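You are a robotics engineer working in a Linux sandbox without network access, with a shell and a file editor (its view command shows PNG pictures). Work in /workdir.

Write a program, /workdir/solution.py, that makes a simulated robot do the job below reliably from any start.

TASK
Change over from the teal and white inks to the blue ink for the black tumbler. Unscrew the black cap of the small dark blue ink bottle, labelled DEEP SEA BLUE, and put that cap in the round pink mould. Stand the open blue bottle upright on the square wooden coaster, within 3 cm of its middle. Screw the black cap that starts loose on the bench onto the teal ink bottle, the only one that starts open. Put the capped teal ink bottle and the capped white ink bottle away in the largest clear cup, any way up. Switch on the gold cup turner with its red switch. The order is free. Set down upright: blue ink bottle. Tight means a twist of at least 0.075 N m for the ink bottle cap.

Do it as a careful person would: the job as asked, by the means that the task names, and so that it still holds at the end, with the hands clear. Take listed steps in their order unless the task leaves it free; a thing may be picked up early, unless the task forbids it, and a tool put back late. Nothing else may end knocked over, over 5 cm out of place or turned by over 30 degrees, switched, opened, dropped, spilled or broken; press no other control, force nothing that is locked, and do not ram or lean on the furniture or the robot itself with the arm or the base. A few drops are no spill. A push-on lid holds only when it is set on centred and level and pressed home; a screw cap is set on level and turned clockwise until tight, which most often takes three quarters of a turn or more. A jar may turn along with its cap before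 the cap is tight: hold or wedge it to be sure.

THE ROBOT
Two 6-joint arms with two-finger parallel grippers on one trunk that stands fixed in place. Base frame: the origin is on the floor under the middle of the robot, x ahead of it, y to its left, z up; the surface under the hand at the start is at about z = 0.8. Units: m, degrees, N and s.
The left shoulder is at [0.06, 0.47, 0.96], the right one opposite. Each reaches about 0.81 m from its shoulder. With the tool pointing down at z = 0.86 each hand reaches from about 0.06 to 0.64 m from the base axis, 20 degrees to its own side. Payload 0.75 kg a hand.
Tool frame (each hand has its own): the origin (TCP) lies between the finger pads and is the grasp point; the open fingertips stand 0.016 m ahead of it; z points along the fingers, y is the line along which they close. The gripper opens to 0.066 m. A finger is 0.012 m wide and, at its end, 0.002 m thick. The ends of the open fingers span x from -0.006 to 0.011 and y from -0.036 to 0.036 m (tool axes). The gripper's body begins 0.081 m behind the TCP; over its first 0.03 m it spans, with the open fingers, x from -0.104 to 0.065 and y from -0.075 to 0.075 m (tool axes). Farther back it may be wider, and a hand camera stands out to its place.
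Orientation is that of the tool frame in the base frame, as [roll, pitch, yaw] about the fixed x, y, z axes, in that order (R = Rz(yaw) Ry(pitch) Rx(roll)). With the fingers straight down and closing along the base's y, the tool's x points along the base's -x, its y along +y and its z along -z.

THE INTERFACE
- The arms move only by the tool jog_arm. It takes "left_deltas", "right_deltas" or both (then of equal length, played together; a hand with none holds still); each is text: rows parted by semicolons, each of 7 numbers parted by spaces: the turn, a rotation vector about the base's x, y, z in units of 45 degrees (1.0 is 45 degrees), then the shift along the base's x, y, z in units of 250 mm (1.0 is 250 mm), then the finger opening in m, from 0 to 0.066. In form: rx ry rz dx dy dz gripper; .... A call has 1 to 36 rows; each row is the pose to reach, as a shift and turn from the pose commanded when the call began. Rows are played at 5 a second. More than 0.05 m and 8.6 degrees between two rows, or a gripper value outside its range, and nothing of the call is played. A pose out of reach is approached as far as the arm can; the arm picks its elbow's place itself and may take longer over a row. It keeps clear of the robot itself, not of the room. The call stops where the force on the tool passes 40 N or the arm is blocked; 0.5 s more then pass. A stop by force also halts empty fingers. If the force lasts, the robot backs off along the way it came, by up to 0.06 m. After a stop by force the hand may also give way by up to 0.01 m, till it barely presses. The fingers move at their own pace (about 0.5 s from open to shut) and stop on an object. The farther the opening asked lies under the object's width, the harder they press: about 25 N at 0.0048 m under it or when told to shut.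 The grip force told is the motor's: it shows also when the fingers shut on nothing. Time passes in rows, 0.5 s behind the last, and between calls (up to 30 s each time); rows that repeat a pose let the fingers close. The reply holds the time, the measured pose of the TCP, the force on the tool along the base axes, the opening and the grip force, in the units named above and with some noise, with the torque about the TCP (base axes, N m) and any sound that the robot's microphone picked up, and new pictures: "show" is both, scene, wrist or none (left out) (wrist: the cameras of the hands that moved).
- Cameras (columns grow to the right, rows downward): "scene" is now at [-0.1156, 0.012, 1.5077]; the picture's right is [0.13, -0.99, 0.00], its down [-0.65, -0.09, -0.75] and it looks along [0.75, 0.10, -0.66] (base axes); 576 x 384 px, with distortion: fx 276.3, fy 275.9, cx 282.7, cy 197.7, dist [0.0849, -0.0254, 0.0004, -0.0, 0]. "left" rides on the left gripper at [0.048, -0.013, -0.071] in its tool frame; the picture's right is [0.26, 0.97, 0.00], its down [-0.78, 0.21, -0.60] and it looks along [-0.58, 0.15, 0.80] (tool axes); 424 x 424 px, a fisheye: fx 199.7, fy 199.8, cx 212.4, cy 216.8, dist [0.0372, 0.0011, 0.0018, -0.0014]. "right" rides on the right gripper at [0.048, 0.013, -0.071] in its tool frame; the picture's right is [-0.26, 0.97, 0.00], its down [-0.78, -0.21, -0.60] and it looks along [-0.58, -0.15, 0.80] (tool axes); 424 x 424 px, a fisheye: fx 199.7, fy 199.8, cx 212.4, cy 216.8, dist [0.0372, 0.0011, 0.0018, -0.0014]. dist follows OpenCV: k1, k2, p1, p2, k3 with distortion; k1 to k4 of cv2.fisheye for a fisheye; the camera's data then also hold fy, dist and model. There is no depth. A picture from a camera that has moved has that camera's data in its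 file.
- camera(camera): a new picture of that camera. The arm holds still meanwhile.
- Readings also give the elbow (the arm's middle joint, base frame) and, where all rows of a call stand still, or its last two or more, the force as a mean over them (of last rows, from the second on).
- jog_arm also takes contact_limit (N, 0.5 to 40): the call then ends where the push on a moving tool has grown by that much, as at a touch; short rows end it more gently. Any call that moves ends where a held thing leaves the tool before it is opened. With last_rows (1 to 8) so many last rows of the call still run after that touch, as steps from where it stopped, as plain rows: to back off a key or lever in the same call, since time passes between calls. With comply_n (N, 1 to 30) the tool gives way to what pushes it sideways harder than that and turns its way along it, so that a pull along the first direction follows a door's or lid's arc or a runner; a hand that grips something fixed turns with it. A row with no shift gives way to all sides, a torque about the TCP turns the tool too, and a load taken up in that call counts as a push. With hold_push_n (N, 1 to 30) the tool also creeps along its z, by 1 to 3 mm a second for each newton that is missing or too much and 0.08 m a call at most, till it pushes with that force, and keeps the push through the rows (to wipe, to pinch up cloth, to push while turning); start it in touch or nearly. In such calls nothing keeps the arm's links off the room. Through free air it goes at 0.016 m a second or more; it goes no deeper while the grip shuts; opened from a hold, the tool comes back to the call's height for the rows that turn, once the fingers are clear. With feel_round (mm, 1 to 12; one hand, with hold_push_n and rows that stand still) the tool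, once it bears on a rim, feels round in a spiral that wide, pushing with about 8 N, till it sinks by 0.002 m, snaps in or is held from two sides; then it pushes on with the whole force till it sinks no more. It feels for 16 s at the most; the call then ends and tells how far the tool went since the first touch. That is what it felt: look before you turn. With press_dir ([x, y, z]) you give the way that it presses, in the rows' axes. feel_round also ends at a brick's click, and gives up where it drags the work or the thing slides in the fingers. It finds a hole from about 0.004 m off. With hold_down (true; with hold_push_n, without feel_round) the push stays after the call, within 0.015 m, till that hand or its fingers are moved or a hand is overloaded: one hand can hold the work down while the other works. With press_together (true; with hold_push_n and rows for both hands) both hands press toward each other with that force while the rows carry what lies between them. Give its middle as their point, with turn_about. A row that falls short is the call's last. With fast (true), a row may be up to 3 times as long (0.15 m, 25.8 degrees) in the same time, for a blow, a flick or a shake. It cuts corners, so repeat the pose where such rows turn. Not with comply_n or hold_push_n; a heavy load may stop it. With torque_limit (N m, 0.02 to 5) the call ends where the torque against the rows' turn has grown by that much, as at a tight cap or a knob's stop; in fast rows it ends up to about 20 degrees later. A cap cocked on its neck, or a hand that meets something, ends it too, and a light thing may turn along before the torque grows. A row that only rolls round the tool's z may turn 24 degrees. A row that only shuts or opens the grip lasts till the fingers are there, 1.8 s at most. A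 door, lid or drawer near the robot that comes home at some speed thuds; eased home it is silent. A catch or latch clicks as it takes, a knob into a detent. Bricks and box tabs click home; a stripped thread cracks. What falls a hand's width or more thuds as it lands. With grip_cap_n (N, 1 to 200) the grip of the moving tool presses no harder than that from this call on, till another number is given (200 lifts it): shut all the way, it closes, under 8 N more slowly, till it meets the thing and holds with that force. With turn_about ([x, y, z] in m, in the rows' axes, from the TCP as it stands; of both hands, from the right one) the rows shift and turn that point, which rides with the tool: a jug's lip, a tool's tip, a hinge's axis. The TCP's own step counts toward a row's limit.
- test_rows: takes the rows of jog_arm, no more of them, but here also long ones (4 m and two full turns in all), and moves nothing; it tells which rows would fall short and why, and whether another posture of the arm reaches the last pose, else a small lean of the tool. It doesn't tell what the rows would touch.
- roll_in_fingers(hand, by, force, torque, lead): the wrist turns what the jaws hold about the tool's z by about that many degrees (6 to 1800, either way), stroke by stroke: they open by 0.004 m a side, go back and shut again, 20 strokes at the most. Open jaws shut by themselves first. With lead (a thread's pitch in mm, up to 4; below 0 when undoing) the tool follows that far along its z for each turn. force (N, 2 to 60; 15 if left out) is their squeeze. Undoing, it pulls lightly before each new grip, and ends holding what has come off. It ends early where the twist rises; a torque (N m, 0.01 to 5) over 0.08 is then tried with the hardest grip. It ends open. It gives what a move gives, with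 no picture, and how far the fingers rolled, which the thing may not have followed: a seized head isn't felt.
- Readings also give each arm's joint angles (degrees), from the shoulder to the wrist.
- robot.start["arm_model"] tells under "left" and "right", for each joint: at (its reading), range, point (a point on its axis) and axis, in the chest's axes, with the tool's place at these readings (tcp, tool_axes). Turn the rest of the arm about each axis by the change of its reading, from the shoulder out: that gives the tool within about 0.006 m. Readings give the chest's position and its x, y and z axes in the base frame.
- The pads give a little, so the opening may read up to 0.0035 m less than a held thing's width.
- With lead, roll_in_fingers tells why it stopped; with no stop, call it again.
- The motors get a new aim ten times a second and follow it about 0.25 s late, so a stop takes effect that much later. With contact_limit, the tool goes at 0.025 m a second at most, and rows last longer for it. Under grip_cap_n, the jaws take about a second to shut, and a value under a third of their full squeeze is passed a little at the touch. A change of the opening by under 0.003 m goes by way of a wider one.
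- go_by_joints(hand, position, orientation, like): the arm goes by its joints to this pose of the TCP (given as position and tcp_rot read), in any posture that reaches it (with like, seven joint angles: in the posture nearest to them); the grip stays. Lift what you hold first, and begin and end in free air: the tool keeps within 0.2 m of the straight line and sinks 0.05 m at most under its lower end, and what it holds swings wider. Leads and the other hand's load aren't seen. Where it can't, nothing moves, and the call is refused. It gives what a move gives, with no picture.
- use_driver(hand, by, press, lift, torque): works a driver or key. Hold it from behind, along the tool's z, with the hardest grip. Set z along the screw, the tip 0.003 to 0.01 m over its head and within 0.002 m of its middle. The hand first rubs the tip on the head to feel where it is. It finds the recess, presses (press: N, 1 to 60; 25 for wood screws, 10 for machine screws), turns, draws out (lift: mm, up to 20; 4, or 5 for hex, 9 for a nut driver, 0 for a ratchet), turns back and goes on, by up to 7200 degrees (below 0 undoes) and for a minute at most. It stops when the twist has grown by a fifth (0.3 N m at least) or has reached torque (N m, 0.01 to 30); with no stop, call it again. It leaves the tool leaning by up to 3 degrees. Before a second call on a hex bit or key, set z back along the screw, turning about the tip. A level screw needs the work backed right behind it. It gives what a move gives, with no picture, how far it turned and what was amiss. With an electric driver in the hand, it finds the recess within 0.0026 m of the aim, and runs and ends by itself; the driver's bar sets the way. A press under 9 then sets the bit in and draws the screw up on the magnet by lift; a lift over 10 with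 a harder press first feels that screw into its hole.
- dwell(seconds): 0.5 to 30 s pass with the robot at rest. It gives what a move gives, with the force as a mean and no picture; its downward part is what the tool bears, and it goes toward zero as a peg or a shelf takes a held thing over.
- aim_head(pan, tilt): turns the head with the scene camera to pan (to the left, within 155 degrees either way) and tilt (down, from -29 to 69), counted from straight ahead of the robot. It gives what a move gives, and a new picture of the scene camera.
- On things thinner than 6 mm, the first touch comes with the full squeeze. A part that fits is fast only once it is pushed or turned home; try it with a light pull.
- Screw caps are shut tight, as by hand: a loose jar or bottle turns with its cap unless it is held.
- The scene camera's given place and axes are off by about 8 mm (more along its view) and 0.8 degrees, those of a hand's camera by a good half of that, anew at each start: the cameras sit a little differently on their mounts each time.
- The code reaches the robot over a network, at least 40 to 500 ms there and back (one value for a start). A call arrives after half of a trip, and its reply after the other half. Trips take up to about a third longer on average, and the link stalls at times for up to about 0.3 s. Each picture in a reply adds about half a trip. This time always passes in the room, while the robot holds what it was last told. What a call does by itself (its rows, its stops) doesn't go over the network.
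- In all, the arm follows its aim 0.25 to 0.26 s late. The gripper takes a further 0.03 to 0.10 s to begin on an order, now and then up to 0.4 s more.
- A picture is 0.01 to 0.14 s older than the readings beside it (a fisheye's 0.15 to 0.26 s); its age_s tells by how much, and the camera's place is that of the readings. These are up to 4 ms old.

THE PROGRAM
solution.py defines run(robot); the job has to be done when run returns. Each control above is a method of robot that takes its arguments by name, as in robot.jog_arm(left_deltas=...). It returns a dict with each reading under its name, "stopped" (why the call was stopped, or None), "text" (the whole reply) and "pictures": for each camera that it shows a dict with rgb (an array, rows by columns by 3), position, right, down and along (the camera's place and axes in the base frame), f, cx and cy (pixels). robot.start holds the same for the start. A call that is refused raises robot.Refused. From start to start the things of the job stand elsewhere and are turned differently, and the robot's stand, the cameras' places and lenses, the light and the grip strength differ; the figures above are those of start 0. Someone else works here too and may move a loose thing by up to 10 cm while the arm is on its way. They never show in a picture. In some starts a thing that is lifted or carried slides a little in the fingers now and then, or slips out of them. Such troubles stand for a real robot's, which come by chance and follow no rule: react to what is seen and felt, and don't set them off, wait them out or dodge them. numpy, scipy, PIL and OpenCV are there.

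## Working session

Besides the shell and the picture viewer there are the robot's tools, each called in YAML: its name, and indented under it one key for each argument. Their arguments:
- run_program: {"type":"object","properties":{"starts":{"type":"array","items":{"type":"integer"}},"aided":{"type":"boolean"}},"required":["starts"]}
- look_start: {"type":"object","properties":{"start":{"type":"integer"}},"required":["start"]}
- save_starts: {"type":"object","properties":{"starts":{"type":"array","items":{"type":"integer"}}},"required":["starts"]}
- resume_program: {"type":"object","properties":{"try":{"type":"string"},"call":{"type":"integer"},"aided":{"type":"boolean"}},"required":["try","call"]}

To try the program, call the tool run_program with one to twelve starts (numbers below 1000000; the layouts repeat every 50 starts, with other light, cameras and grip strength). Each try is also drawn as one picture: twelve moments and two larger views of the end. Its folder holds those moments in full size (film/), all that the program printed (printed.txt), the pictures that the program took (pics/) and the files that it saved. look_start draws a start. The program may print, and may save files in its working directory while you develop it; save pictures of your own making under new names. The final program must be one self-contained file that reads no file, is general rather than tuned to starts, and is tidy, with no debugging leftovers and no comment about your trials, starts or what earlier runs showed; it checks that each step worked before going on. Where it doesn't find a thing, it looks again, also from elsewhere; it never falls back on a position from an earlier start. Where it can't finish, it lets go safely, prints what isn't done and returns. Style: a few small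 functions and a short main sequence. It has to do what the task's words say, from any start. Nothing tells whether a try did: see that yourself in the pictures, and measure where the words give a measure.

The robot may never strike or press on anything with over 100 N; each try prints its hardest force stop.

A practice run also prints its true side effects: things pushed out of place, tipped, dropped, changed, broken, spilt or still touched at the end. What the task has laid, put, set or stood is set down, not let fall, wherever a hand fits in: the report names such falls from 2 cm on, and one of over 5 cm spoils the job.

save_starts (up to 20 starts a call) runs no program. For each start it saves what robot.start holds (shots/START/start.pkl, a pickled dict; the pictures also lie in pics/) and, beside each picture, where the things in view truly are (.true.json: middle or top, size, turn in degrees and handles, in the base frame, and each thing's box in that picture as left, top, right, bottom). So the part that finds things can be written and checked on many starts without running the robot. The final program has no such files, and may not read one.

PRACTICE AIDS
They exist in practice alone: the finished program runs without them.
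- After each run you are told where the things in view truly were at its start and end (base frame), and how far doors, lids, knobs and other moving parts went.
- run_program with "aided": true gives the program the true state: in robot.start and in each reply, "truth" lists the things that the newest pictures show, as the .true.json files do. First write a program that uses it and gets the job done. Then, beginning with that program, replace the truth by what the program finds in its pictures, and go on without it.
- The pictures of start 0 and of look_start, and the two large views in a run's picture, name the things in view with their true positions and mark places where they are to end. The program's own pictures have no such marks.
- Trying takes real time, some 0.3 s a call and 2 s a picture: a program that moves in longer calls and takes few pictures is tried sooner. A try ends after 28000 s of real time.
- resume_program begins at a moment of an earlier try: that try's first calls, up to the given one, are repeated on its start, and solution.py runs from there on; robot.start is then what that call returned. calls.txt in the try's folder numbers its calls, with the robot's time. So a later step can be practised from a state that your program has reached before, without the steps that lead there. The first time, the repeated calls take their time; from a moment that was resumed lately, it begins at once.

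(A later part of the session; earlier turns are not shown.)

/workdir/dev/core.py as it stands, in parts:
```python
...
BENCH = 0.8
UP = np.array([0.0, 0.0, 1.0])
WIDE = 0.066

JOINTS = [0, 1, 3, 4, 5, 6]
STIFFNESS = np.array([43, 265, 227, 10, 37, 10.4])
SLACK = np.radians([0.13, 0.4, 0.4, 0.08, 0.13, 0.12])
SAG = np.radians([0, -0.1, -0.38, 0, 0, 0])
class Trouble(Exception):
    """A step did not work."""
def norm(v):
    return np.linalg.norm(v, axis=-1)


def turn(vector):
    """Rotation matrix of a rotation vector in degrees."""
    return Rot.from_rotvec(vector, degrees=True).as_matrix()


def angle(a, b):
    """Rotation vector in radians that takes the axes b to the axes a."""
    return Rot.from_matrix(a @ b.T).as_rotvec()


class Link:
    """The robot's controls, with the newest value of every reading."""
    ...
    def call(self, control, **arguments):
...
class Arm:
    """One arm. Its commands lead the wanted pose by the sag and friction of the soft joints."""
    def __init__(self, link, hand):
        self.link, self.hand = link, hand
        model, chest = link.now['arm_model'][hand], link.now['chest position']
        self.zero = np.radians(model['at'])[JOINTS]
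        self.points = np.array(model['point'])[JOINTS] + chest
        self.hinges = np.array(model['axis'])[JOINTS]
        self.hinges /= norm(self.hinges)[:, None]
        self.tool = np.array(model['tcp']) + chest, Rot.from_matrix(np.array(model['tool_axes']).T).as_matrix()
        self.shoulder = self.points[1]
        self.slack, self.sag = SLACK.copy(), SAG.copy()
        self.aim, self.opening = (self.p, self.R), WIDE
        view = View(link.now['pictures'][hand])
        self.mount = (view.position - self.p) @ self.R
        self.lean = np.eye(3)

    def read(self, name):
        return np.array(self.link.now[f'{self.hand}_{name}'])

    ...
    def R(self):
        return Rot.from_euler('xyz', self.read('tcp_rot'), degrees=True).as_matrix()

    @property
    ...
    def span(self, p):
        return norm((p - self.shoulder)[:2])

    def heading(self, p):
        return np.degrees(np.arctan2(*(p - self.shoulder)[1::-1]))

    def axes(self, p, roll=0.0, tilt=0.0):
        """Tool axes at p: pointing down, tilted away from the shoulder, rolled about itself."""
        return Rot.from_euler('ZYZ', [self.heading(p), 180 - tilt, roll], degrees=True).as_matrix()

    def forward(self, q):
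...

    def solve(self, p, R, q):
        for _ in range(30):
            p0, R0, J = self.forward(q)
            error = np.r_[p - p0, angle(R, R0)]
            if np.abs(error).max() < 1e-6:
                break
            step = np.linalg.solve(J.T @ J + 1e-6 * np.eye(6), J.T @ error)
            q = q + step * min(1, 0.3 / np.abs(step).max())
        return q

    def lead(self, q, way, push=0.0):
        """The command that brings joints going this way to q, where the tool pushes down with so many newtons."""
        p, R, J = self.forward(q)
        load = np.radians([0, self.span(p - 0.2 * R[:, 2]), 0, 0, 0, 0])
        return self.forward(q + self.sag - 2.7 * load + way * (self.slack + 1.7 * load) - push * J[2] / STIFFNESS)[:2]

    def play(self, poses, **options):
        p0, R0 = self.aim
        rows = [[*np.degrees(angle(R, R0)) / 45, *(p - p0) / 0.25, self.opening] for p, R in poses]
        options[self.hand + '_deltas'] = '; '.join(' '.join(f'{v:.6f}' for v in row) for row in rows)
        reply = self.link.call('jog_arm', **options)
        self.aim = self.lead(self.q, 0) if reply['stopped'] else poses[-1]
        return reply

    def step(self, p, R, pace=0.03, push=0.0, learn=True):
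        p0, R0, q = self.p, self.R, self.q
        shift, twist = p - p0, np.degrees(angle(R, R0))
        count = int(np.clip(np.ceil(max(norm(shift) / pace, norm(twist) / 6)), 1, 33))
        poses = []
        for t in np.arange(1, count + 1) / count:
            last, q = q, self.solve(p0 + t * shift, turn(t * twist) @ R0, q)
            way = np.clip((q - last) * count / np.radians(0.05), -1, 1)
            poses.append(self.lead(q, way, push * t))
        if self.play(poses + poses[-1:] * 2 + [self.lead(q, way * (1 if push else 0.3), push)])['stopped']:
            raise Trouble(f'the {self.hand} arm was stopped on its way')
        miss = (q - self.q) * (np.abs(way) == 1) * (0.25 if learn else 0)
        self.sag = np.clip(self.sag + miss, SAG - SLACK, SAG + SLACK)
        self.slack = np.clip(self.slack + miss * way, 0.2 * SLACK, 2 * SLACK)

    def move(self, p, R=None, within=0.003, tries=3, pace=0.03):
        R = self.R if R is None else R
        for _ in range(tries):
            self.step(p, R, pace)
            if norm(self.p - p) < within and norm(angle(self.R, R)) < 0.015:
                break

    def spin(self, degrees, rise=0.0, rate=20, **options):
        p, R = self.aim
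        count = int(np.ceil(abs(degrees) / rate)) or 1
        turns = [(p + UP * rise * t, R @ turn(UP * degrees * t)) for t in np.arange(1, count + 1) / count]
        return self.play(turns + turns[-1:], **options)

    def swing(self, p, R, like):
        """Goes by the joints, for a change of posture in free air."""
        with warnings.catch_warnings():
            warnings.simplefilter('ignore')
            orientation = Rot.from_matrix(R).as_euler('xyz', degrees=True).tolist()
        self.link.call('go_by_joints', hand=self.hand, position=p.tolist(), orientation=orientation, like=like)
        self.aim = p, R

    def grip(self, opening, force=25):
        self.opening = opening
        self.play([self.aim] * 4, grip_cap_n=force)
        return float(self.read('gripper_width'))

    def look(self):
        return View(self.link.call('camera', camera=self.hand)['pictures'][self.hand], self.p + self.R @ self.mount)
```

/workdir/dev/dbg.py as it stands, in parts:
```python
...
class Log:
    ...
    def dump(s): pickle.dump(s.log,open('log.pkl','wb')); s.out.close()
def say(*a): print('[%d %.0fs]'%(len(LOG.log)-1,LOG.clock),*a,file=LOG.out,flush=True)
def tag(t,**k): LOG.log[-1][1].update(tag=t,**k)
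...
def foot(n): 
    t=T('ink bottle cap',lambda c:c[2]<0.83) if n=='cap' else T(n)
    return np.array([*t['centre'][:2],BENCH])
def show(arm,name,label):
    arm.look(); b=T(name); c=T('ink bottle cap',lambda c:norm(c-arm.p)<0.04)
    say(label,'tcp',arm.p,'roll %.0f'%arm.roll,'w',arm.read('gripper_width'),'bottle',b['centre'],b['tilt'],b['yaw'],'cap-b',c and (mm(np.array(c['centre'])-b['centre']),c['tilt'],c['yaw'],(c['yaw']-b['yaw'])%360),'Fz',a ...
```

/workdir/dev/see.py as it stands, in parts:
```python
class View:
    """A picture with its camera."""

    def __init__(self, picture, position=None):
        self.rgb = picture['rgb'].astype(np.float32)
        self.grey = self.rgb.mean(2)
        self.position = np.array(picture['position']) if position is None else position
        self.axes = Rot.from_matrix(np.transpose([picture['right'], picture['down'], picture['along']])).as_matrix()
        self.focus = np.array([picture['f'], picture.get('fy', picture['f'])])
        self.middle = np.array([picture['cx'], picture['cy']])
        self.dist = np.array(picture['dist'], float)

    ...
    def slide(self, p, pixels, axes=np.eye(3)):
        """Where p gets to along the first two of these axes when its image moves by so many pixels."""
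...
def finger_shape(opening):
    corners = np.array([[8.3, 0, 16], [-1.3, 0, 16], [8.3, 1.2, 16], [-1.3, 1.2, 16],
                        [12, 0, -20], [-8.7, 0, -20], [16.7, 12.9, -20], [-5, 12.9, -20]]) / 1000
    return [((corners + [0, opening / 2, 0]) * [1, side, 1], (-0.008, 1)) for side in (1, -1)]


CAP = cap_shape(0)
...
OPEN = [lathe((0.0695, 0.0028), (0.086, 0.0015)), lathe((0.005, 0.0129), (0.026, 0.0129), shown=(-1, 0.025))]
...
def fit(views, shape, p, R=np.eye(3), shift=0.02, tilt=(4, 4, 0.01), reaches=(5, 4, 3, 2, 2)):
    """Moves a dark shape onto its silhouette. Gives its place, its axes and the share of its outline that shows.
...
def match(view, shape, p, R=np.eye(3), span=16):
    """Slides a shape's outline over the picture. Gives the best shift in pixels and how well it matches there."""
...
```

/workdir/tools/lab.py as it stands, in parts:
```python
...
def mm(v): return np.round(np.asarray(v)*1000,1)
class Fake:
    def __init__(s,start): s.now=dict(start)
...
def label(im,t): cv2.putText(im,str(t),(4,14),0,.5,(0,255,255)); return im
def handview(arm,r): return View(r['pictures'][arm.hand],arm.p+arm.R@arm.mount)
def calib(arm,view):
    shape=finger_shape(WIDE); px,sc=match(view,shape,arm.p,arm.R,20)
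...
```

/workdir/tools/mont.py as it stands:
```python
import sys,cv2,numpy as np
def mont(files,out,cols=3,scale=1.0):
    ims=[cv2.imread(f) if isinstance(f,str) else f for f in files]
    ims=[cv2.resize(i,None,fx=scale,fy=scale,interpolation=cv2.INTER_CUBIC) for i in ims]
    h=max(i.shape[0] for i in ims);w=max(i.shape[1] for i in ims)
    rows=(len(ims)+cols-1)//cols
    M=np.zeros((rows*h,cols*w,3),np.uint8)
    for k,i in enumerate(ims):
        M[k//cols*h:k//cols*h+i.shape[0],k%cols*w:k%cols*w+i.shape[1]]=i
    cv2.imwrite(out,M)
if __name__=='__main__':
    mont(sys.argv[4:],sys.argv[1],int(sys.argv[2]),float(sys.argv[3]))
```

```bash
cd /workdir && python - <<'E'
s=open('dev/core.py').read()
s=s.replace("""        self.aim, self.opening = (self.p, self.R), WIDE
        view = View(link.now['pictures'][hand])
        self.mount = (view.position - self.p) @ self.R
        self.lean = np.eye(3)
""","""        self.lean = np.eye(3)
        self.aim, self.opening = (self.p, self.R), WIDE
        self.mount = (link.now['pictures'][hand]['position'] - self.p) @ self.R
""")
s=s.replace("""        return Rot.from_euler('xyz', self.read('tcp_rot'), degrees=True).as_matrix()
""","""        return self.lean @ Rot.from_euler('xyz', self.read('tcp_rot'), degrees=True).as_matrix()
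""")
s=s.replace("""    def axes(self, p, roll=0.0, tilt=0.0):
        \"\"\"Tool axes at p: pointing down, tilted away from the shoulder, rolled about itself.\"\"\"
""","""    def tilt_for(self, p):
        \"\"\"The least tilt away from the shoulder with which the tool reaches p.\"\"\"
        tilts = np.radians(np.arange(61))
        wrist = np.hypot(self.span(p) - WRIST * np.sin(tilts), p[2] - self.shoulder[2] + WRIST * np.cos(tilts))
        if wrist.min() > REACH:
            raise Trouble(f'a place is out of the {self.hand} arm\\'s reach')
        return float(np.argmax(wrist <= REACH))

    def axes(self, p, roll, tilt=0.0):
        \"\"\"Tool axes at p: pointing down, tilted away from the shoulder, rolled about itself.\"\"\"
""")
s=s.replace("WIDE = 0.066\n","WIDE = 0.066\n\nWRIST, REACH = 0.2, 0.585")
s=s.replace("WRIST, REACH = 0.2, 0.585\nJOINTS","WRIST, REACH = 0.2, 0.585\nJOINTS")
s=s.replace("""    def solve(self, p, R, q):
        for _ in range(30):
            p0, R0, J = self.forward(q)
            error = np.r_[p - p0, angle(R, R0)]""","""    def solve(self, p, R, q):
        for _ in range(30):
            p0, R0, J = self.forward(q)
            error = np.r_[p - p0, angle(self.lean.T @ R, R0)]""")
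s=s.replace("p - 0.2 * R[:, 2]","p - WRIST * R[:, 2]")
a=s.index("    def step("); b=s.index("    def move(")
s=s[:a]+'''    def step(self, p, R, pace=0.03, push=0.0, learn=True):
        p0, R0, path = self.p, self.R, [self.q]
        shift, twist = p - p0, np.degrees(angle(R, R0))
        count = int(np.clip(np.ceil(max(norm(shift) / pace, norm(twist) / 6)), 1, 32))
        for t in np.arange(1, count + 1) / count:
            path.append(self.solve(p0 + t * shift, turn(t * twist) @ R0, path[-1]))
        poses, way = [], np.zeros(6)
        for i, q in enumerate(path):
            ahead = (path[min(i + 2, count)] - path[max(min(i - 1, count - 3), 0)]) / np.radians(0.05)
            way = way + np.clip(np.clip(ahead, -1, 1) - way, -0.7, 0.7)
            poses.append(self.lead(q, way, push * (i > 0)))
        way = np.clip(ahead, -1, 1)
        poses += [self.lead(q, way, push)] * 2 + [self.lead(q, way * (1 if push else 0.3), push)]
        if self.play(poses)['stopped']:
            raise Trouble(f'the {self.hand} arm was stopped on its way')
        miss = (q - self.q) * (np.abs(way) == 1) / 4
        if learn and np.abs(miss).max() < np.radians(0.3):
            self.sag = np.clip(self.sag + miss, SAG - SLACK, SAG + SLACK)
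            self.slack = np.clip(self.slack + miss * way, 0.2 * SLACK, 2 * SLACK)

'''+s[b:]
s=s.replace("""        with warnings.catch_warnings():""","""        R = self.lean.T @ R
        with warnings.catch_warnings():""")
s=s.replace("""        return View(self.link.call('camera', camera=self.hand)['pictures'][self.hand], self.p + self.R @ self.mount)
""","""        view = View(self.link.call('camera', camera=self.hand)['pictures'][self.hand])
        view.position, view.axes = self.p + self.R @ self.mount, self.lean @ view.axes
        return view
""")
open('dev/core.py','w').write(s)
s=open('dev/see.py').read()
s=s.replace("def __init__(self, picture, position=None):","def __init__(self, picture):").replace("np.array(picture['position']) if position is None else position","np.array(picture['position'])")
open('dev/see.py','w').write(s)
s=open('tools/lab.py').read()
s=s.replace("def handview(arm,r): return View(r['pictures'][arm.hand],arm.p+arm.R@arm.mount)","def handview(arm,r):\n    v=View(r['pictures'][arm.hand]); v.position,v.axes=arm.p+arm.R@arm.mount,arm.lean@v.axes; return v")
open('tools/lab.py','w').write(s)
E
cat > dev/skills.py <<'E'

def at(p, z):
    return np.array([p[0], p[1], z])


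def park(arm):
    spot = arm.shoulder + [0.24, 0, 0.16]
    arm.swing(spot, arm.axes(spot, 0), [0, -20, 0, 90, 0, 109, 0])


def see_fingers(views, p, R, opening, tilt):
    """Where a hand that is read at p, R shows in these views."""
    shape, tips = finger_shape(opening), R[:, 2] * 0.01
    pixels, _ = match(views[0], shape, p, R, span=26)
    p = views[0].slide(p + tips, pixels, views[0].axes) - tips
    p, R, _ = fit(views[:1], shape, p, R, 0.01, 0.01, (10, 8, 6, 4))
    return fit(views, shape, p, R, 0.01, tilt, (10, 8, 6, 4, 3, 2, 2))


def calibrate(arm):
    p, _, score = see_fingers([arm.look()], arm.p, arm.R, WIDE, 0.01)
    say('calib', arm.hand, mm((arm.p - p) @ arm.R), round(score, 2))
    arm.mount = arm.mount + (arm.p - p) @ arm.R


def roll_to(arm, roll):
    if abs(roll - arm.roll) > 4:
        arm.spin(roll - arm.roll)


def travel(arm, p, roll=None, tilt=0.0, within=0.004):
    """Rises first, goes across, and only then comes down to p."""
    height = max(p[2], min(arm.p[2], CARRY))
    for spot in (at(arm.p, height), at(p, height), p):
        if norm(spot - arm.p) > 0.008 or spot is p:
            arm.move(spot, arm.axes(spot, arm.roll, max(tilt, arm.tilt_for(spot))), within if spot is p else 0.015, 2)
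    if roll is not None:
        roll_to(arm, roll)


def locate(arm, shape, p, roll, tilt=0.0):
    """Measures an upright thing from two sides, and by it how the hand truly leans."""
    travel(arm, at(p, HOVER), roll - np.copysign(90, roll), tilt)
    views = [arm.look()]
    roll_to(arm, roll)
    views.append(arm.look())
    top = UP * shape[0][0][:, 2].mean()
    pixels, s0 = match(views[0], shape, p, span=25)
    p, R, s1 = fit(views[:1], shape, views[0].slide(p + top, pixels) - top, shift=(0.02, 0.02, 0.002), tilt=(2, 2, 0.01))
    p, R, s2 = fit(views, shape, p, R, reaches=(10, 8, 6, 4, 3, 2, 2))
    arm.lean = R.T @ arm.lean
    p = arm.p + R.T @ (p - arm.p)
    say('locate', p, 'lean', Rot.from_matrix(arm.lean).as_rotvec(degrees=True).round(1), 'scores', round(s0, 2), round(s1, 2), round(s2, 2))
    return p


def track(arm, shape, p):
    q, _, s = fit([arm.look()], shape, p, shift=(0.005, 0.005, 0.0003), tilt=0.01, reaches=(8, 6, 4, 3, 2, 2))
    say('  track drift', mm(q - p), 'off', mm(arm.p - q), round(s, 2))
    return q


def descend(arm, shape, p, heights, roll, tilt=0.0):
    for height in heights:
        arm.step(p + UP * height, arm.axes(p, roll, tilt), 0.01)
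        p = track(arm, shape, p)
    return p


def free_roll(arm, p, opening, others, liked=0):
    """The roll at which the fingers at p keep farthest from the other things."""
    hand = np.array([[x, side * (opening / 2 + y), z] for side in (1, -1) for z, xs, ys in FINGER_BULK for x in xs for y in ys])

    def room(roll):
        points = p + hand @ arm.axes(p, roll).T
        gaps = [(norm((points - q)[:, :2]) - radius)[points[:, 2] < BENCH + top + 0.008] for q, radius, top in others]
        return np.hstack([0.02, *gaps]).min() - 1e-5 * abs(roll - liked)
    return max(range(-160, 161, 10), key=room)


def take(arm, shape, p, height, width, others, liked=0, tilt=0.0):
    """Grips an upright thing with the TCP so high above its foot. Gives the foot in the tool's axes."""
    opening = width + 0.016
    roll = free_roll(arm, p + UP * height, opening, others, liked)
    arm.grip(WIDE)
    p = locate(arm, shape, p, roll, tilt)
    arm.grip(opening)
    p = descend(arm, shape, p, height + np.array([0.035, 0.012, 0.004, 0]), roll, tilt)
    held = (p - arm.p) @ arm.R * [1, 0, 1]
    say('take roll', roll, 'width', arm.grip(0), 'held', mm(held))
    return held


def touch_down(arm, p, R):
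    """Lowers the tool to p and on until it is borne."""
    arm.step(p + UP * 0.012, R)
    for depth in (0.004, 0.009, 0.014, 0.019):
        arm.step(p - UP * depth, R, 0.005, learn=False)
        say('  touch', depth, mm(arm.p - p))
        if arm.p[2] > p[2] - depth + 0.0025:
            return
    raise Trouble('no touch')


def let_go(arm, width, top=None):
    arm.step(arm.p, arm.R, learn=False)
    arm.grip(width + 0.01)
    arm.move(at(arm.p, top or HOVER), within=0.01, pace=0.012)


def hand_over(turner, holder, held):
    """Brings the bottle up between the arms, where the other hand takes it by the body."""
    side = np.sign(turner.shoulder[1])
    travel(turner, np.array([0.32, 0.1 * side, 1.045]), -60 * side)
    body = turner.p + turner.R @ held + UP * 0.027
    want = holder.axes(body, 0, 90)
    body = body + want[:, 2] * 0.005 - want[:, 0] * -0.002
    holder.grip(WIDE)
    holder.swing(body - want[:, 2] * 0.085, want, [abs(holder.heading(body)), 0, 0, 130, 0, -40, 0])
    holder.move(body - want[:, 2] * 0.06, want)
    views = [turner.look()]; tag('hold_a')
    roll_to(turner, -125 * side)
    views.append(turner.look()); tag('hold_b')
    p, R, score = see_fingers(views, holder.p, holder.R, WIDE, 4)
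    say('holder seen', mm(p - holder.p), np.degrees(angle(R, holder.R)).round(1), round(score, 2))
    offset, want = p - holder.p, holder.R @ R.T @ want
    roll_to(turner, -160 * side)
    holder.move(body - offset, want, within=0.0015, pace=0.015)
    p, R, score = fit([turner.look()], finger_shape(WIDE), holder.p + offset, R, 0.003, 0.01); tag('hold_c')
    say('holder there', mm(p - body), round(score, 2), 'width', holder.grip(0))


def hand_back(holder):
    holder.grip(WIDE)
    holder.move(holder.p - holder.R[:, 2] * 0.09, within=0.02, pace=0.02)
    park(holder)


HOVER, CARRY = BENCH + 0.13, BENCH + 0.185
FINGER_BULK = [(0.016, (-0.006, 0.011), (0, 0.003)), (-0.005, (-0.007, 0.014), (0, 0.009)), (-0.02, (-0.009, 0.018), (0, 0.014)),
               (-0.045, (-0.015, 0.035), (0, 0.026)), (-0.07, (-0.02, 0.04, 0.07), (-0.01, 0.03))]
E
cat > dev/e12.py <<'E'

def obstacles(skip):
    out=[]
    for n,r,t in [('teal ink bottle',.014,.09),('blue ink bottle',.014,.09),('white ink bottle',.014,.09),('large mixing cup',.042,.09)]:
        if n!=skip: out.append((foot(n),r,t))
    return out
def run(robot):
    robot=Log(robot); link=Link(robot); L,Rt=Arm(link,'left'),Arm(link,'right')
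    try:
        park(L); park(Rt); link.call('aim_head',pan=0,tilt=52); calibrate(L); calibrate(Rt)
        teal='teal ink bottle'; blue='blue ink bottle'
        t0=locate(L,OPEN,foot(teal),-160); L.step(t0+UP*0.135,L.axes(t0,-160)); t0=track(L,OPEN,t0); L.grip(0.04); lean=L.lean
        drift=descend(L,OPEN,t0,(0.11,0.092),-160)-t0; say('drift',mm(drift))
        held=take(L,CAP,foot('cap'),0.0195,0.021,obstacles(''),-160)
        travel(L,at(L.p,HOVER)); L.lean=lean; travel(L,t0+UP*0.145,-160); L.step(t0+UP*0.135,L.axes(t0,-160))
        t=track(L,OPEN,t0)+drift; R=L.axes(t,-160)
        for h in (0.092,0.076):
            goal=t+UP*h-R@held; L.step(goal,R,0.005); say('rim',h,mm(L.p-goal))
        goal=t+UP*0.059-R@held; L.step(goal,R,0.004,push=4,learn=False); show(L,teal,f'push miss {mm(L.p-goal)}')
        L.spin(320,-0.003); show(L,teal,'spun')
        held=(t-L.p)@L.R*[0,0,1]
        L.step(L.p+UP*0.01,L.R,learn=False)
        hand_over(L,Rt,held); show(L,teal,'held')
        for i in range(16):
            L.spin(20,rate=10); show(L,teal,'turn holderM %s'%Rt.read('moment')[2])
        hand_back(Rt); show(L,teal,'back')
    finally: robot.dump()
E
cat dev/core.py dev/see.py dev/dbg.py dev/skills.py dev/e12.py > solution.py; python -c "import solution"
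```

```text
(no output)
```

run_program:
  starts: [26,76]
  aided: true

```text
start 26: the program ran to its end; ended at 127 s after 105 calls; force stops 0; side effects: none; picture: runs/015_start26/film.png
truly, at the start (base frame, m): blue ink bottle middle [0.3, -0.1, 0.843], turned -90.0 degrees; coaster mould middle [0.255, -0.318, 0.807], turned 136.0 degrees; wooden coaster middle [0.438, -0.172, 0.806], turned -89.0 degrees; teal ink bottle middle [0.266, 0.098, 0.843], turned 150.0 degrees; large mixing cup middle [0.394, 0.165, 0.845], turned -173.0 degrees; white ink bottle middle [0.3, 0.25, 0.843], turned -90.0 degrees; turner switch middle [0.65, 0.254, 0.941], turned to -12.0 degrees (shut -12.0, open 12.0); ink bottle cap middle [0.3, 0.25, 0.873], turned -90.0 degrees; ink bottle cap middle [0.32, 0.13, 0.817], turned -90.0 degrees; mixing cup middle [0.515, 0.37, 0.833], turned -94.0 degrees; ink bottle cap middle [0.596, -0.479, 0.873], turned -91.0 degrees; ink bottle cap middle [0.596, -0.429, 0.873], turned -69.0 degrees; ink bottle cap middle [0.597, -0.373, 0.873], turned -89.0 degrees; mixing cup middle [0.525, 0.455, 0.833], turned -108.0 degrees; drive socket middle [0.65, 0.203, 0.896], turned to 0.0 degrees (shut 0.0, open 360.0); yellow ink bottle middle [0.596, -0.479, 0.843], turned -91.0 degrees
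truly, at the end (base frame, m): blue ink bottle middle [0.3, -0.1, 0.843], turned -90.0 degrees; coaster mould middle [0.255, -0.318, 0.807], turned 136.0 degrees; wooden coaster middle [0.438, -0.172, 0.806], turned -89.0 degrees; teal ink bottle middle [0.313, 0.054, 0.814], turned 165.0 degrees; large mixing cup middle [0.397, 0.168, 0.845], turned -172.0 degrees; white ink bottle middle [0.3, 0.25, 0.843], turned -90.0 degrees; ink bottle cap middle [0.3, 0.25, 0.873], turned -90.0 degrees; ink bottle cap middle [0.304, 0.026, 0.813], turned -11.0 degrees; ink bottle cap middle [0.3, -0.1, 0.873], turned -90.0 degrees; ink bottle cap middle [0.596, -0.479, 0.873], turned -91.0 degrees; ink bottle cap middle [0.596, -0.429, 0.873], turned -69.0 degrees; turner arm middle [0.65, 0.045, 0.896], turned 90.0 degrees; mixing cup middle [0.515, 0.37, 0.833], turned -94.0 degrees; ink bottle cap middle [0.597, -0.373, 0.873], turned -89.0 degrees; cup turner middle [0.649, 0.133, 0.869], turned -90.0 degrees; yellow ink bottle middle [0.596, -0.479, 0.843], turned -91.0 degrees
truly, parts that move: turner switch turns from -12 (shut) to 12 (open) degrees: -12 at the start, -12 to -12 on the way, -12 at the end; drive socket turns from 0 (shut) to 360 (open) degrees: 0 at the start, 0 to 0 on the way, 0 at the end

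start 76: the program ran to its end; ended at 161 s after 107 calls; force stops 0; side effects: none; picture: runs/015_start76/film.png
truly, at the start (base frame, m): blue ink bottle middle [0.3, -0.1, 0.843], turned -90.0 degrees; coaster mould middle [0.255, -0.318, 0.807], turned 136.0 degrees; wooden coaster middle [0.438, -0.172, 0.806], turned -89.0 degrees; teal ink bottle middle [0.266, 0.098, 0.843], turned 150.0 degrees; large mixing cup middle [0.394, 0.165, 0.845], turned -173.0 degrees; white ink bottle middle [0.3, 0.25, 0.843], turned -90.0 degrees; turner switch middle [0.65, 0.254, 0.941], turned to -12.0 degrees (shut -12.0, open 12.0); ink bottle cap middle [0.3, 0.25, 0.873], turned -90.0 degrees; ink bottle cap middle [0.32, 0.13, 0.817], turned -90.0 degrees; ink bottle cap middle [0.596, -0.479, 0.873], turned -91.0 degrees; ink bottle cap middle [0.596, -0.429, 0.873], turned -69.0 degrees; ink bottle cap middle [0.597, -0.373, 0.873], turned -89.0 degrees; ink bottle cap middle [0.3, -0.1, 0.873], turned -90.0 degrees; mixing cup middle [0.515, 0.37, 0.833], turned -94.0 degrees; yellow ink bottle middle [0.596, -0.479, 0.843], turned -91.0 degrees; orange ink bottle middle [0.596, -0.429, 0.843], turned -69.0 degrees
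truly, at the end (base frame, m): blue ink bottle middle [0.3, -0.1, 0.843], turned -90.0 degrees; coaster mould middle [0.255, -0.318, 0.807], turned 136.0 degrees; wooden coaster middle [0.438, -0.172, 0.806], turned -89.0 degrees; teal ink bottle middle [0.328, 0.108, 0.843], turned 96.0 degrees; large mixing cup middle [0.396, 0.167, 0.845], turned -172.0 degrees; white ink bottle middle [0.3, 0.25, 0.843], turned -90.0 degrees; ink bottle cap middle [0.328, 0.108, 0.873], turned -101.0 degrees; ink bottle cap middle [0.3, 0.25, 0.873], turned -90.0 degrees; ink bottle cap middle [0.3, -0.1, 0.873], turned -90.0 degrees; ink bottle cap middle [0.596, -0.479, 0.873], turned -91.0 degrees; ink bottle cap middle [0.596, -0.429, 0.873], turned -69.0 degrees; turner arm middle [0.65, 0.045, 0.896], turned 90.0 degrees; mixing cup middle [0.515, 0.37, 0.833], turned -94.0 degrees; ink bottle cap middle [0.597, -0.373, 0.873], turned -89.0 degrees; cup turner middle [0.649, 0.133, 0.869], turned -90.0 degrees; yellow ink bottle middle [0.596, -0.479, 0.843], turned -91.0 degrees
truly, parts that move: turner switch turns from -12 (shut) to 12 (open) degrees: -12 at the start, -12 to -12 on the way, -12 at the end; drive socket turns from 0 (shut) to 360 (open) degrees: 0 at the start, 0 to 0 on the way, 0 at the end
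```

```bash
cd /workdir && ls && for s in 26 76; do echo "== $s"; cat runs/015_start$s/debug.txt; done
```

```text
dev
pics
runs
shots
solution.py
start0
tools
view
== 26
[4 4s] calib left [-0.6 -0.8 -3.2] 0.93
[5 4s] calib right [-2.4 -3.1 -4.3] 0.99
[12 16s] locate [0.2652 0.0895 0.7976] lean [ 0.2  2.8 -0. ] scores 0.72 0.72 0.73
[14 17s]   track drift [ 0.1 -0.2 -0. ] off [  1.1  -0.  135.7] 0.77
[17 21s]   track drift [-0.6 -0.2  0. ] off [  1.9  -0.5 110.7] 0.73
[19 23s]   track drift [-0.8  0.3  0. ] off [ 0.1 -0.4 92.1] 0.69
[19 23s] drift [-1.5  0.1  0. ]
[27 34s] locate [0.3228 0.1231 0.797 ] lean [ 0.1  2.1 -0. ] scores 1.0 1.0 1.0
[30 39s]   track drift [-3.4 -1.2  0.2] off [ 2.7  1.8 55. ] 0.88
[32 41s]   track drift [-0.4 -0.   0.3] off [ 0.7 -0.8 31.9] 0.74
[34 43s]   track drift [-0.4 -0.1  0.6] off [ 0.6  0.3 23.2] 0.8
[36 44s]   track drift [-0.5 -0.8  0.6] off [-0.7  0.8 19.3] 0.89
[37 46s] take roll -110 width 0.0204 held [ 0.3 -0.  19.3]
[45 58s]   track drift [-0.2 -0.1 -0. ] off [  0.3  -0.3 134.8] 0.8
[46 61s] rim 0.092 [-0.7 -0.6 -0.3]
[47 63s] rim 0.076 [-0.4 -0.5 -0.5]
[49 65s] push miss [ 0.2  0.1 -0.3] tcp [0.2638 0.0897 0.8756] roll -162 w 0.0207 bottle [0.265, 0.099, 0.843] 1 150.0 cap-b (array([ 0.,  1., 32.]), 1, -45.0, 165.0) Fz 10.8 Mz 0.0
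[51 69s] spun tcp [0.2647 0.0909 0.8733] roll 157 w 0.0207 bottle [0.266, 0.101, 0.843] 1 132.0 cap-b (array([ 0.,  0., 30.]), 1, -3.0, 225.0) Fz 10.5 Mz 0.08
[62 88s] holder seen [-1.  -3.8  1.5] [-18.9   7.8  -0.9] 0.47
[66 94s] holder there [ 2.1 -2.2 -2.9] 0.38 width 0.0242
[67 94s] held tcp [0.3203 0.0998 1.0458] roll -160 w 0.0207 bottle [0.32, 0.106, 1.015] 1 96.0 cap-b (array([ 1.,  1., 31.]), 1, -40.0, 224.0) Fz -1.1 Mz -0.07
[69 95s] turn holderM -0.03 tcp [0.3204 0.1    1.0459] roll -141 w 0.0207 bottle [0.32, 0.107, 1.015] 1 96.0 cap-b (array([ 1.,  0., 31.]), 1, -59.0, 205.0) Fz 4.2 Mz 0.07
[71 97s] turn holderM 0.01 tcp [0.3205 0.1001 1.0459] roll -121 w 0.0207 bottle [0.32, 0.107, 1.016] 1 96.0 cap-b (array([ 1.,  0., 30.]), 1, -79.0, 185.0) Fz 0.4 Mz 0.11
[73 98s] turn holderM -0.08 tcp [0.3207 0.1003 1.0461] roll -101 w 0.0207 bottle [0.32, 0.107, 1.016] 1 96.0 cap-b (array([ 0.,  0., 30.]), 1, -98.0, 166.0) Fz -1.4 Mz 0.15
[75 99s] turn holderM -0.19 tcp [0.3184 0.0989 1.0461] roll -81 w 0.0207 bottle [0.32, 0.107, 1.016] 1 95.0 cap-b (array([ 1.,  0., 30.]), 1, -101.0, 164.0) Fz -7.0 Mz 0.26
[77 100s] turn holderM 0.01 tcp [0.3176 0.098  1.0461] roll -60 w 0.0191 bottle [0.324, 0.105, 1.016] 1 95.0 cap-b (array([ 0.,  1., 30.]), 1, -100.0, 165.0) Fz 1.2 Mz -0.01
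[79 102s] turn holderM -0.05 tcp [0.3181 0.0992 1.0463] roll -41 w 0.0171 bottle [0.327, 0.104, 1.016] 1 94.0 cap-b (array([ 0.,  0., 30.]), 1, -101.0, 165.0) Fz 2.9 Mz 0.13
[80 103s] STOP jog_arm stopped in row 3 (left hand): the held thing left the tool; the commanded pose is now the measured one
[81 103s] turn holderM 0.07 tcp [0.3178 0.1005 1.0462] roll -21 w 0.0 bottle [0.332, 0.1, 1.016] 4 94.0 cap-b (array([ 1., -2., 30.]), 4, -100.0, 166.0) Fz -3.9 Mz -0.04
[83 105s] turn holderM 0.04 tcp [0.3186 0.1009 1.0459] roll -2 w 0.0 bottle [0.333, 0.099, 1.016] 5 95.0 cap-b (array([ 1., -2., 30.]), 5, -100.0, 165.0) Fz 1.6 Mz 0.08
[85 106s] turn holderM 0.05 tcp [0.3194 0.1019 1.046 ] roll 18 w 0.0 bottle [0.333, 0.098, 1.015] 6 96.0 cap-b (array([ 0., -3., 30.]), 6, -99.0, 165.0) Fz -2.8 Mz 0.05
[87 107s] turn holderM -0.05 tcp [0.3205 0.1024 1.0459] roll 38 w 0.0 bottle [0.332, 0.097, 1.015] 9 96.0 cap-b (array([-1., -5., 30.]), 9, -99.0, 165.0) Fz 0.0 Mz 0.06
[89 108s] turn holderM -0.08 tcp [0.3205 0.1024 1.0459] roll 58 w 0.0 bottle [0.329, 0.096, 1.015] 12 97.0 cap-b (array([-2., -6., 29.]), 12, -98.0, 165.0) Fz -0.3 Mz 0.07
[91 110s] turn holderM 0.07 tcp [0.3215 0.1017 1.0453] roll 78 w 0.0 bottle [0.327, 0.095, 1.014] 14 97.0 cap-b (array([-3., -7., 29.]), 15, -98.0, 165.0) Fz 6.3 Mz 0.04
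[93 111s] turn holderM 0.08 tcp [0.3195 0.1005 1.0448] roll 98 w 0.0 bottle [0.327, 0.095, 1.014] 14 97.0 cap-b (array([-2., -7., 29.]), 14, -98.0, 165.0) Fz 2.4 Mz 0.05
[95 112s] turn holderM 0.06 tcp [0.3186 0.0999 1.0447] roll 119 w 0.0 bottle [0.327, 0.095, 1.014] 14 97.0 cap-b (array([-2., -7., 29.]), 14, -98.0, 165.0) Fz 1.3 Mz 0.08
[97 114s] turn holderM -0.02 tcp [0.3197 0.1005 1.0448] roll 138 w 0.0 bottle [0.327, 0.095, 1.014] 15 97.0 cap-b (array([-2., -7., 29.]), 15, -98.0, 165.0) Fz 3.7 Mz 0.04
[99 115s] turn holderM -0.08 tcp [0.3214 0.102  1.0447] roll 158 w 0.0 bottle [0.326, 0.095, 1.014] 16 97.0 cap-b (array([-2., -8., 29.]), 16, -98.0, 165.0) Fz 3.7 Mz 0.1
[100 117s] SOUND heard thud
[105 127s] back tcp [0.3185 0.1004 1.0447] roll 158 w 0.0 bottle [0.313, 0.054, 0.814] 91 165.0 cap-b (array([ 11.,  33., 229.]), 16, -98.0, 97.0) Fz 1.2 Mz 0.03
== 76
[4 4s] calib left [-2.5  2.7 -3.1] 0.98
[5 4s] calib right [-2.5 -3.4 -0.1] 0.98
[12 19s] locate [0.2654 0.0887 0.8   ] lean [-0.6  3.1 -0. ] scores 0.78 0.76 0.71
[14 21s]   track drift [ 0.3 -0.7 -0. ] off [ -0.    0.5 132.5] 0.82
[17 26s]   track drift [-0.8  0.   0. ] off [  1.2  -0.8 109.2] 0.73
[19 28s]   track drift [-0.4 -0.2  0.1] off [ 0.7 -0.3 91.6] 0.65
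[19 28s] drift [-1.2 -0.2  0.1]
[27 42s] locate [0.3206 0.1209 0.7996] lean [-0.5  3.1 -0. ] scores 1.0 1.0 1.0
[30 48s]   track drift [-1.2 -0.5  0.3] off [ 2.   1.6 55.4] 1.0
[32 50s]   track drift [-1.  -0.4  0.5] off [ 0.7  1.9 28.8] 0.98
[34 53s]   track drift [-0.2 -0.3  0.3] off [ 0.2 -0.3 22.9] 0.99
[36 55s]   track drift [-0.  -0.3  0.2] off [-0.9 -0.5 19.5] 0.97
[37 57s] take roll -110 width 0.0201 held [-0.9 -0.  19.5]
[45 71s]   track drift [-0.1 -0.1 -0. ] off [ -0.2   0.3 134.4] 0.81
[46 74s] rim 0.092 [0.6 0.2 0.5]
[47 76s] rim 0.076 [ 0.9 -0.6 -0.2]
[49 79s] push miss [-0.4  0.4 -0.5] tcp [0.2642 0.0873 0.8781] roll -163 w 0.0201 bottle [0.265, 0.099, 0.843] 1 150.0 cap-b (array([ 0.,  1., 33.]), 1, -46.0, 164.0) Fz 11.7 Mz 0.02
[51 83s] spun tcp [0.2644 0.087  0.8754] roll 157 w 0.02 bottle [0.264, 0.099, 0.843] 0 147.0 cap-b (array([ 0.,  0., 30.]), 0, -5.0, 208.0) Fz 8.7 Mz 0.05
[62 105s] holder seen [-1.  -5.3  3.8] [-20.    7.9  -1.2] 0.57
[68 117s] holder there [ 1.4 -2.5  1. ] 0.42 width 0.0244
[69 117s] held tcp [0.3205 0.1005 1.0452] roll -160 w 0.02 bottle [0.32, 0.109, 1.013] 1 110.0 cap-b (array([ 0.,  1., 30.]), 2, -41.0, 209.0) Fz 1.1 Mz -0.01
[71 118s] turn holderM 0.03 tcp [0.3205 0.1004 1.0455] roll -141 w 0.02 bottle [0.321, 0.109, 1.013] 2 110.0 cap-b (array([ 0.,  1., 30.]), 2, -60.0, 190.0) Fz 0.8 Mz 0.04
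[73 120s] turn holderM -0.08 tcp [0.3205 0.1004 1.0456] roll -121 w 0.02 bottle [0.321, 0.109, 1.013] 2 110.0 cap-b (array([ 1.,  1., 30.]), 2, -78.0, 172.0) Fz 7.7 Mz 0.21
[75 122s] turn holderM -0.27 tcp [0.3198 0.1    1.0457] roll -102 w 0.0204 bottle [0.321, 0.109, 1.013] 2 110.0 cap-b (array([ 1.,  1., 30.]), 2, -87.0, 163.0) Fz 1.9 Mz 0.26
[77 124s] turn holderM -0.19 tcp [0.3176 0.0989 1.046 ] roll -81 w 0.0194 bottle [0.323, 0.108, 1.014] 2 110.0 cap-b (array([ 1.,  1., 30.]), 2, -87.0, 163.0) Fz -1.5 Mz 0.2
[79 126s] turn holderM -0.28 tcp [0.3166 0.0983 1.0459] roll -62 w 0.0191 bottle [0.323, 0.106, 1.013] 3 97.0 cap-b (array([ 1.,  1., 30.]), 3, -100.0, 163.0) Fz 7.9 Mz 0.34
[81 128s] turn holderM -0.08 tcp [0.3169 0.0995 1.0459] roll -41 w 0.017 bottle [0.325, 0.104, 1.014] 3 90.0 cap-b (array([ 2.,  0., 30.]), 3, -107.0, 163.0) Fz -0.8 Mz 0.06
[82 130s] STOP jog_arm stopped in row 3 (left hand): the held thing left the tool; the commanded pose is now the measured one
[83 130s] turn holderM -0.01 tcp [0.3178 0.1019 1.0461] roll -21 w 0.0 bottle [0.331, 0.1, 1.014] 3 90.0 cap-b (array([ 1., -1., 30.]), 3, -107.0, 163.0) Fz -5.1 Mz -0.02
[85 132s] turn holderM 0.04 tcp [0.3185 0.1024 1.0465] roll -2 w 0.0 bottle [0.331, 0.099, 1.014] 3 90.0 cap-b (array([ 1., -1., 30.]), 4, -106.0, 164.0) Fz 0.9 Mz 0.06
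[87 134s] turn holderM 0.01 tcp [0.319  0.1027 1.0465] roll 18 w 0.0 bottle [0.33, 0.098, 1.013] 5 91.0 cap-b (array([ 1., -2., 30.]), 5, -106.0, 163.0) Fz -5.1 Mz 0.01
[89 136s] turn holderM -0.04 tcp [0.3192 0.103  1.0463] roll 38 w 0.0 bottle [0.329, 0.097, 1.013] 7 91.0 cap-b (array([ 0., -4., 30.]), 8, -106.0, 163.0) Fz -4.8 Mz 0.04
[91 138s] turn holderM -0.07 tcp [0.3206 0.1034 1.0458] roll 58 w 0.0 bottle [0.327, 0.097, 1.013] 10 91.0 cap-b (array([-1., -6., 29.]), 10, -105.0, 164.0) Fz 0.9 Mz 0.07
[93 140s] turn holderM -0.11 tcp [0.321  0.1031 1.0453] roll 78 w 0.0 bottle [0.324, 0.097, 1.012] 13 91.0 cap-b (array([-2., -7., 29.]), 13, -106.0, 163.0) Fz -1.4 Mz 0.1
[95 141s] turn holderM 0.12 tcp [0.3191 0.102  1.0454] roll 98 w 0.0 bottle [0.325, 0.096, 1.012] 14 91.0 cap-b (array([-2., -7., 29.]), 14, -106.0, 163.0) Fz 0.6 Mz 0.04
[97 143s] turn holderM 0.08 tcp [0.3186 0.1014 1.0453] roll 118 w 0.0 bottle [0.325, 0.096, 1.012] 14 91.0 cap-b (array([-2., -7., 29.]), 14, -106.0, 163.0) Fz -3.4 Mz 0.02
[99 145s] turn holderM 0.08 tcp [0.3186 0.101  1.0449] roll 138 w 0.0 bottle [0.325, 0.096, 1.012] 14 91.0 cap-b (array([-2., -7., 29.]), 14, -106.0, 163.0) Fz -3.5 Mz 0.03
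[101 147s] turn holderM -0.05 tcp [0.3209 0.1025 1.0444] roll 158 w 0.0 bottle [0.325, 0.096, 1.012] 14 91.0 cap-b (array([-2., -7., 29.]), 14, -106.0, 163.0) Fz 5.8 Mz 0.07
[102 149s] SOUND heard thud
[107 160s] back tcp [0.3185 0.1019 1.0439] roll 158 w 0.0 bottle [0.328, 0.108, 0.843] 0 96.0 cap-b (array([ -5., -19., 198.]), 14, -106.0, 158.0) Fz 1.2 Mz 0.03
```

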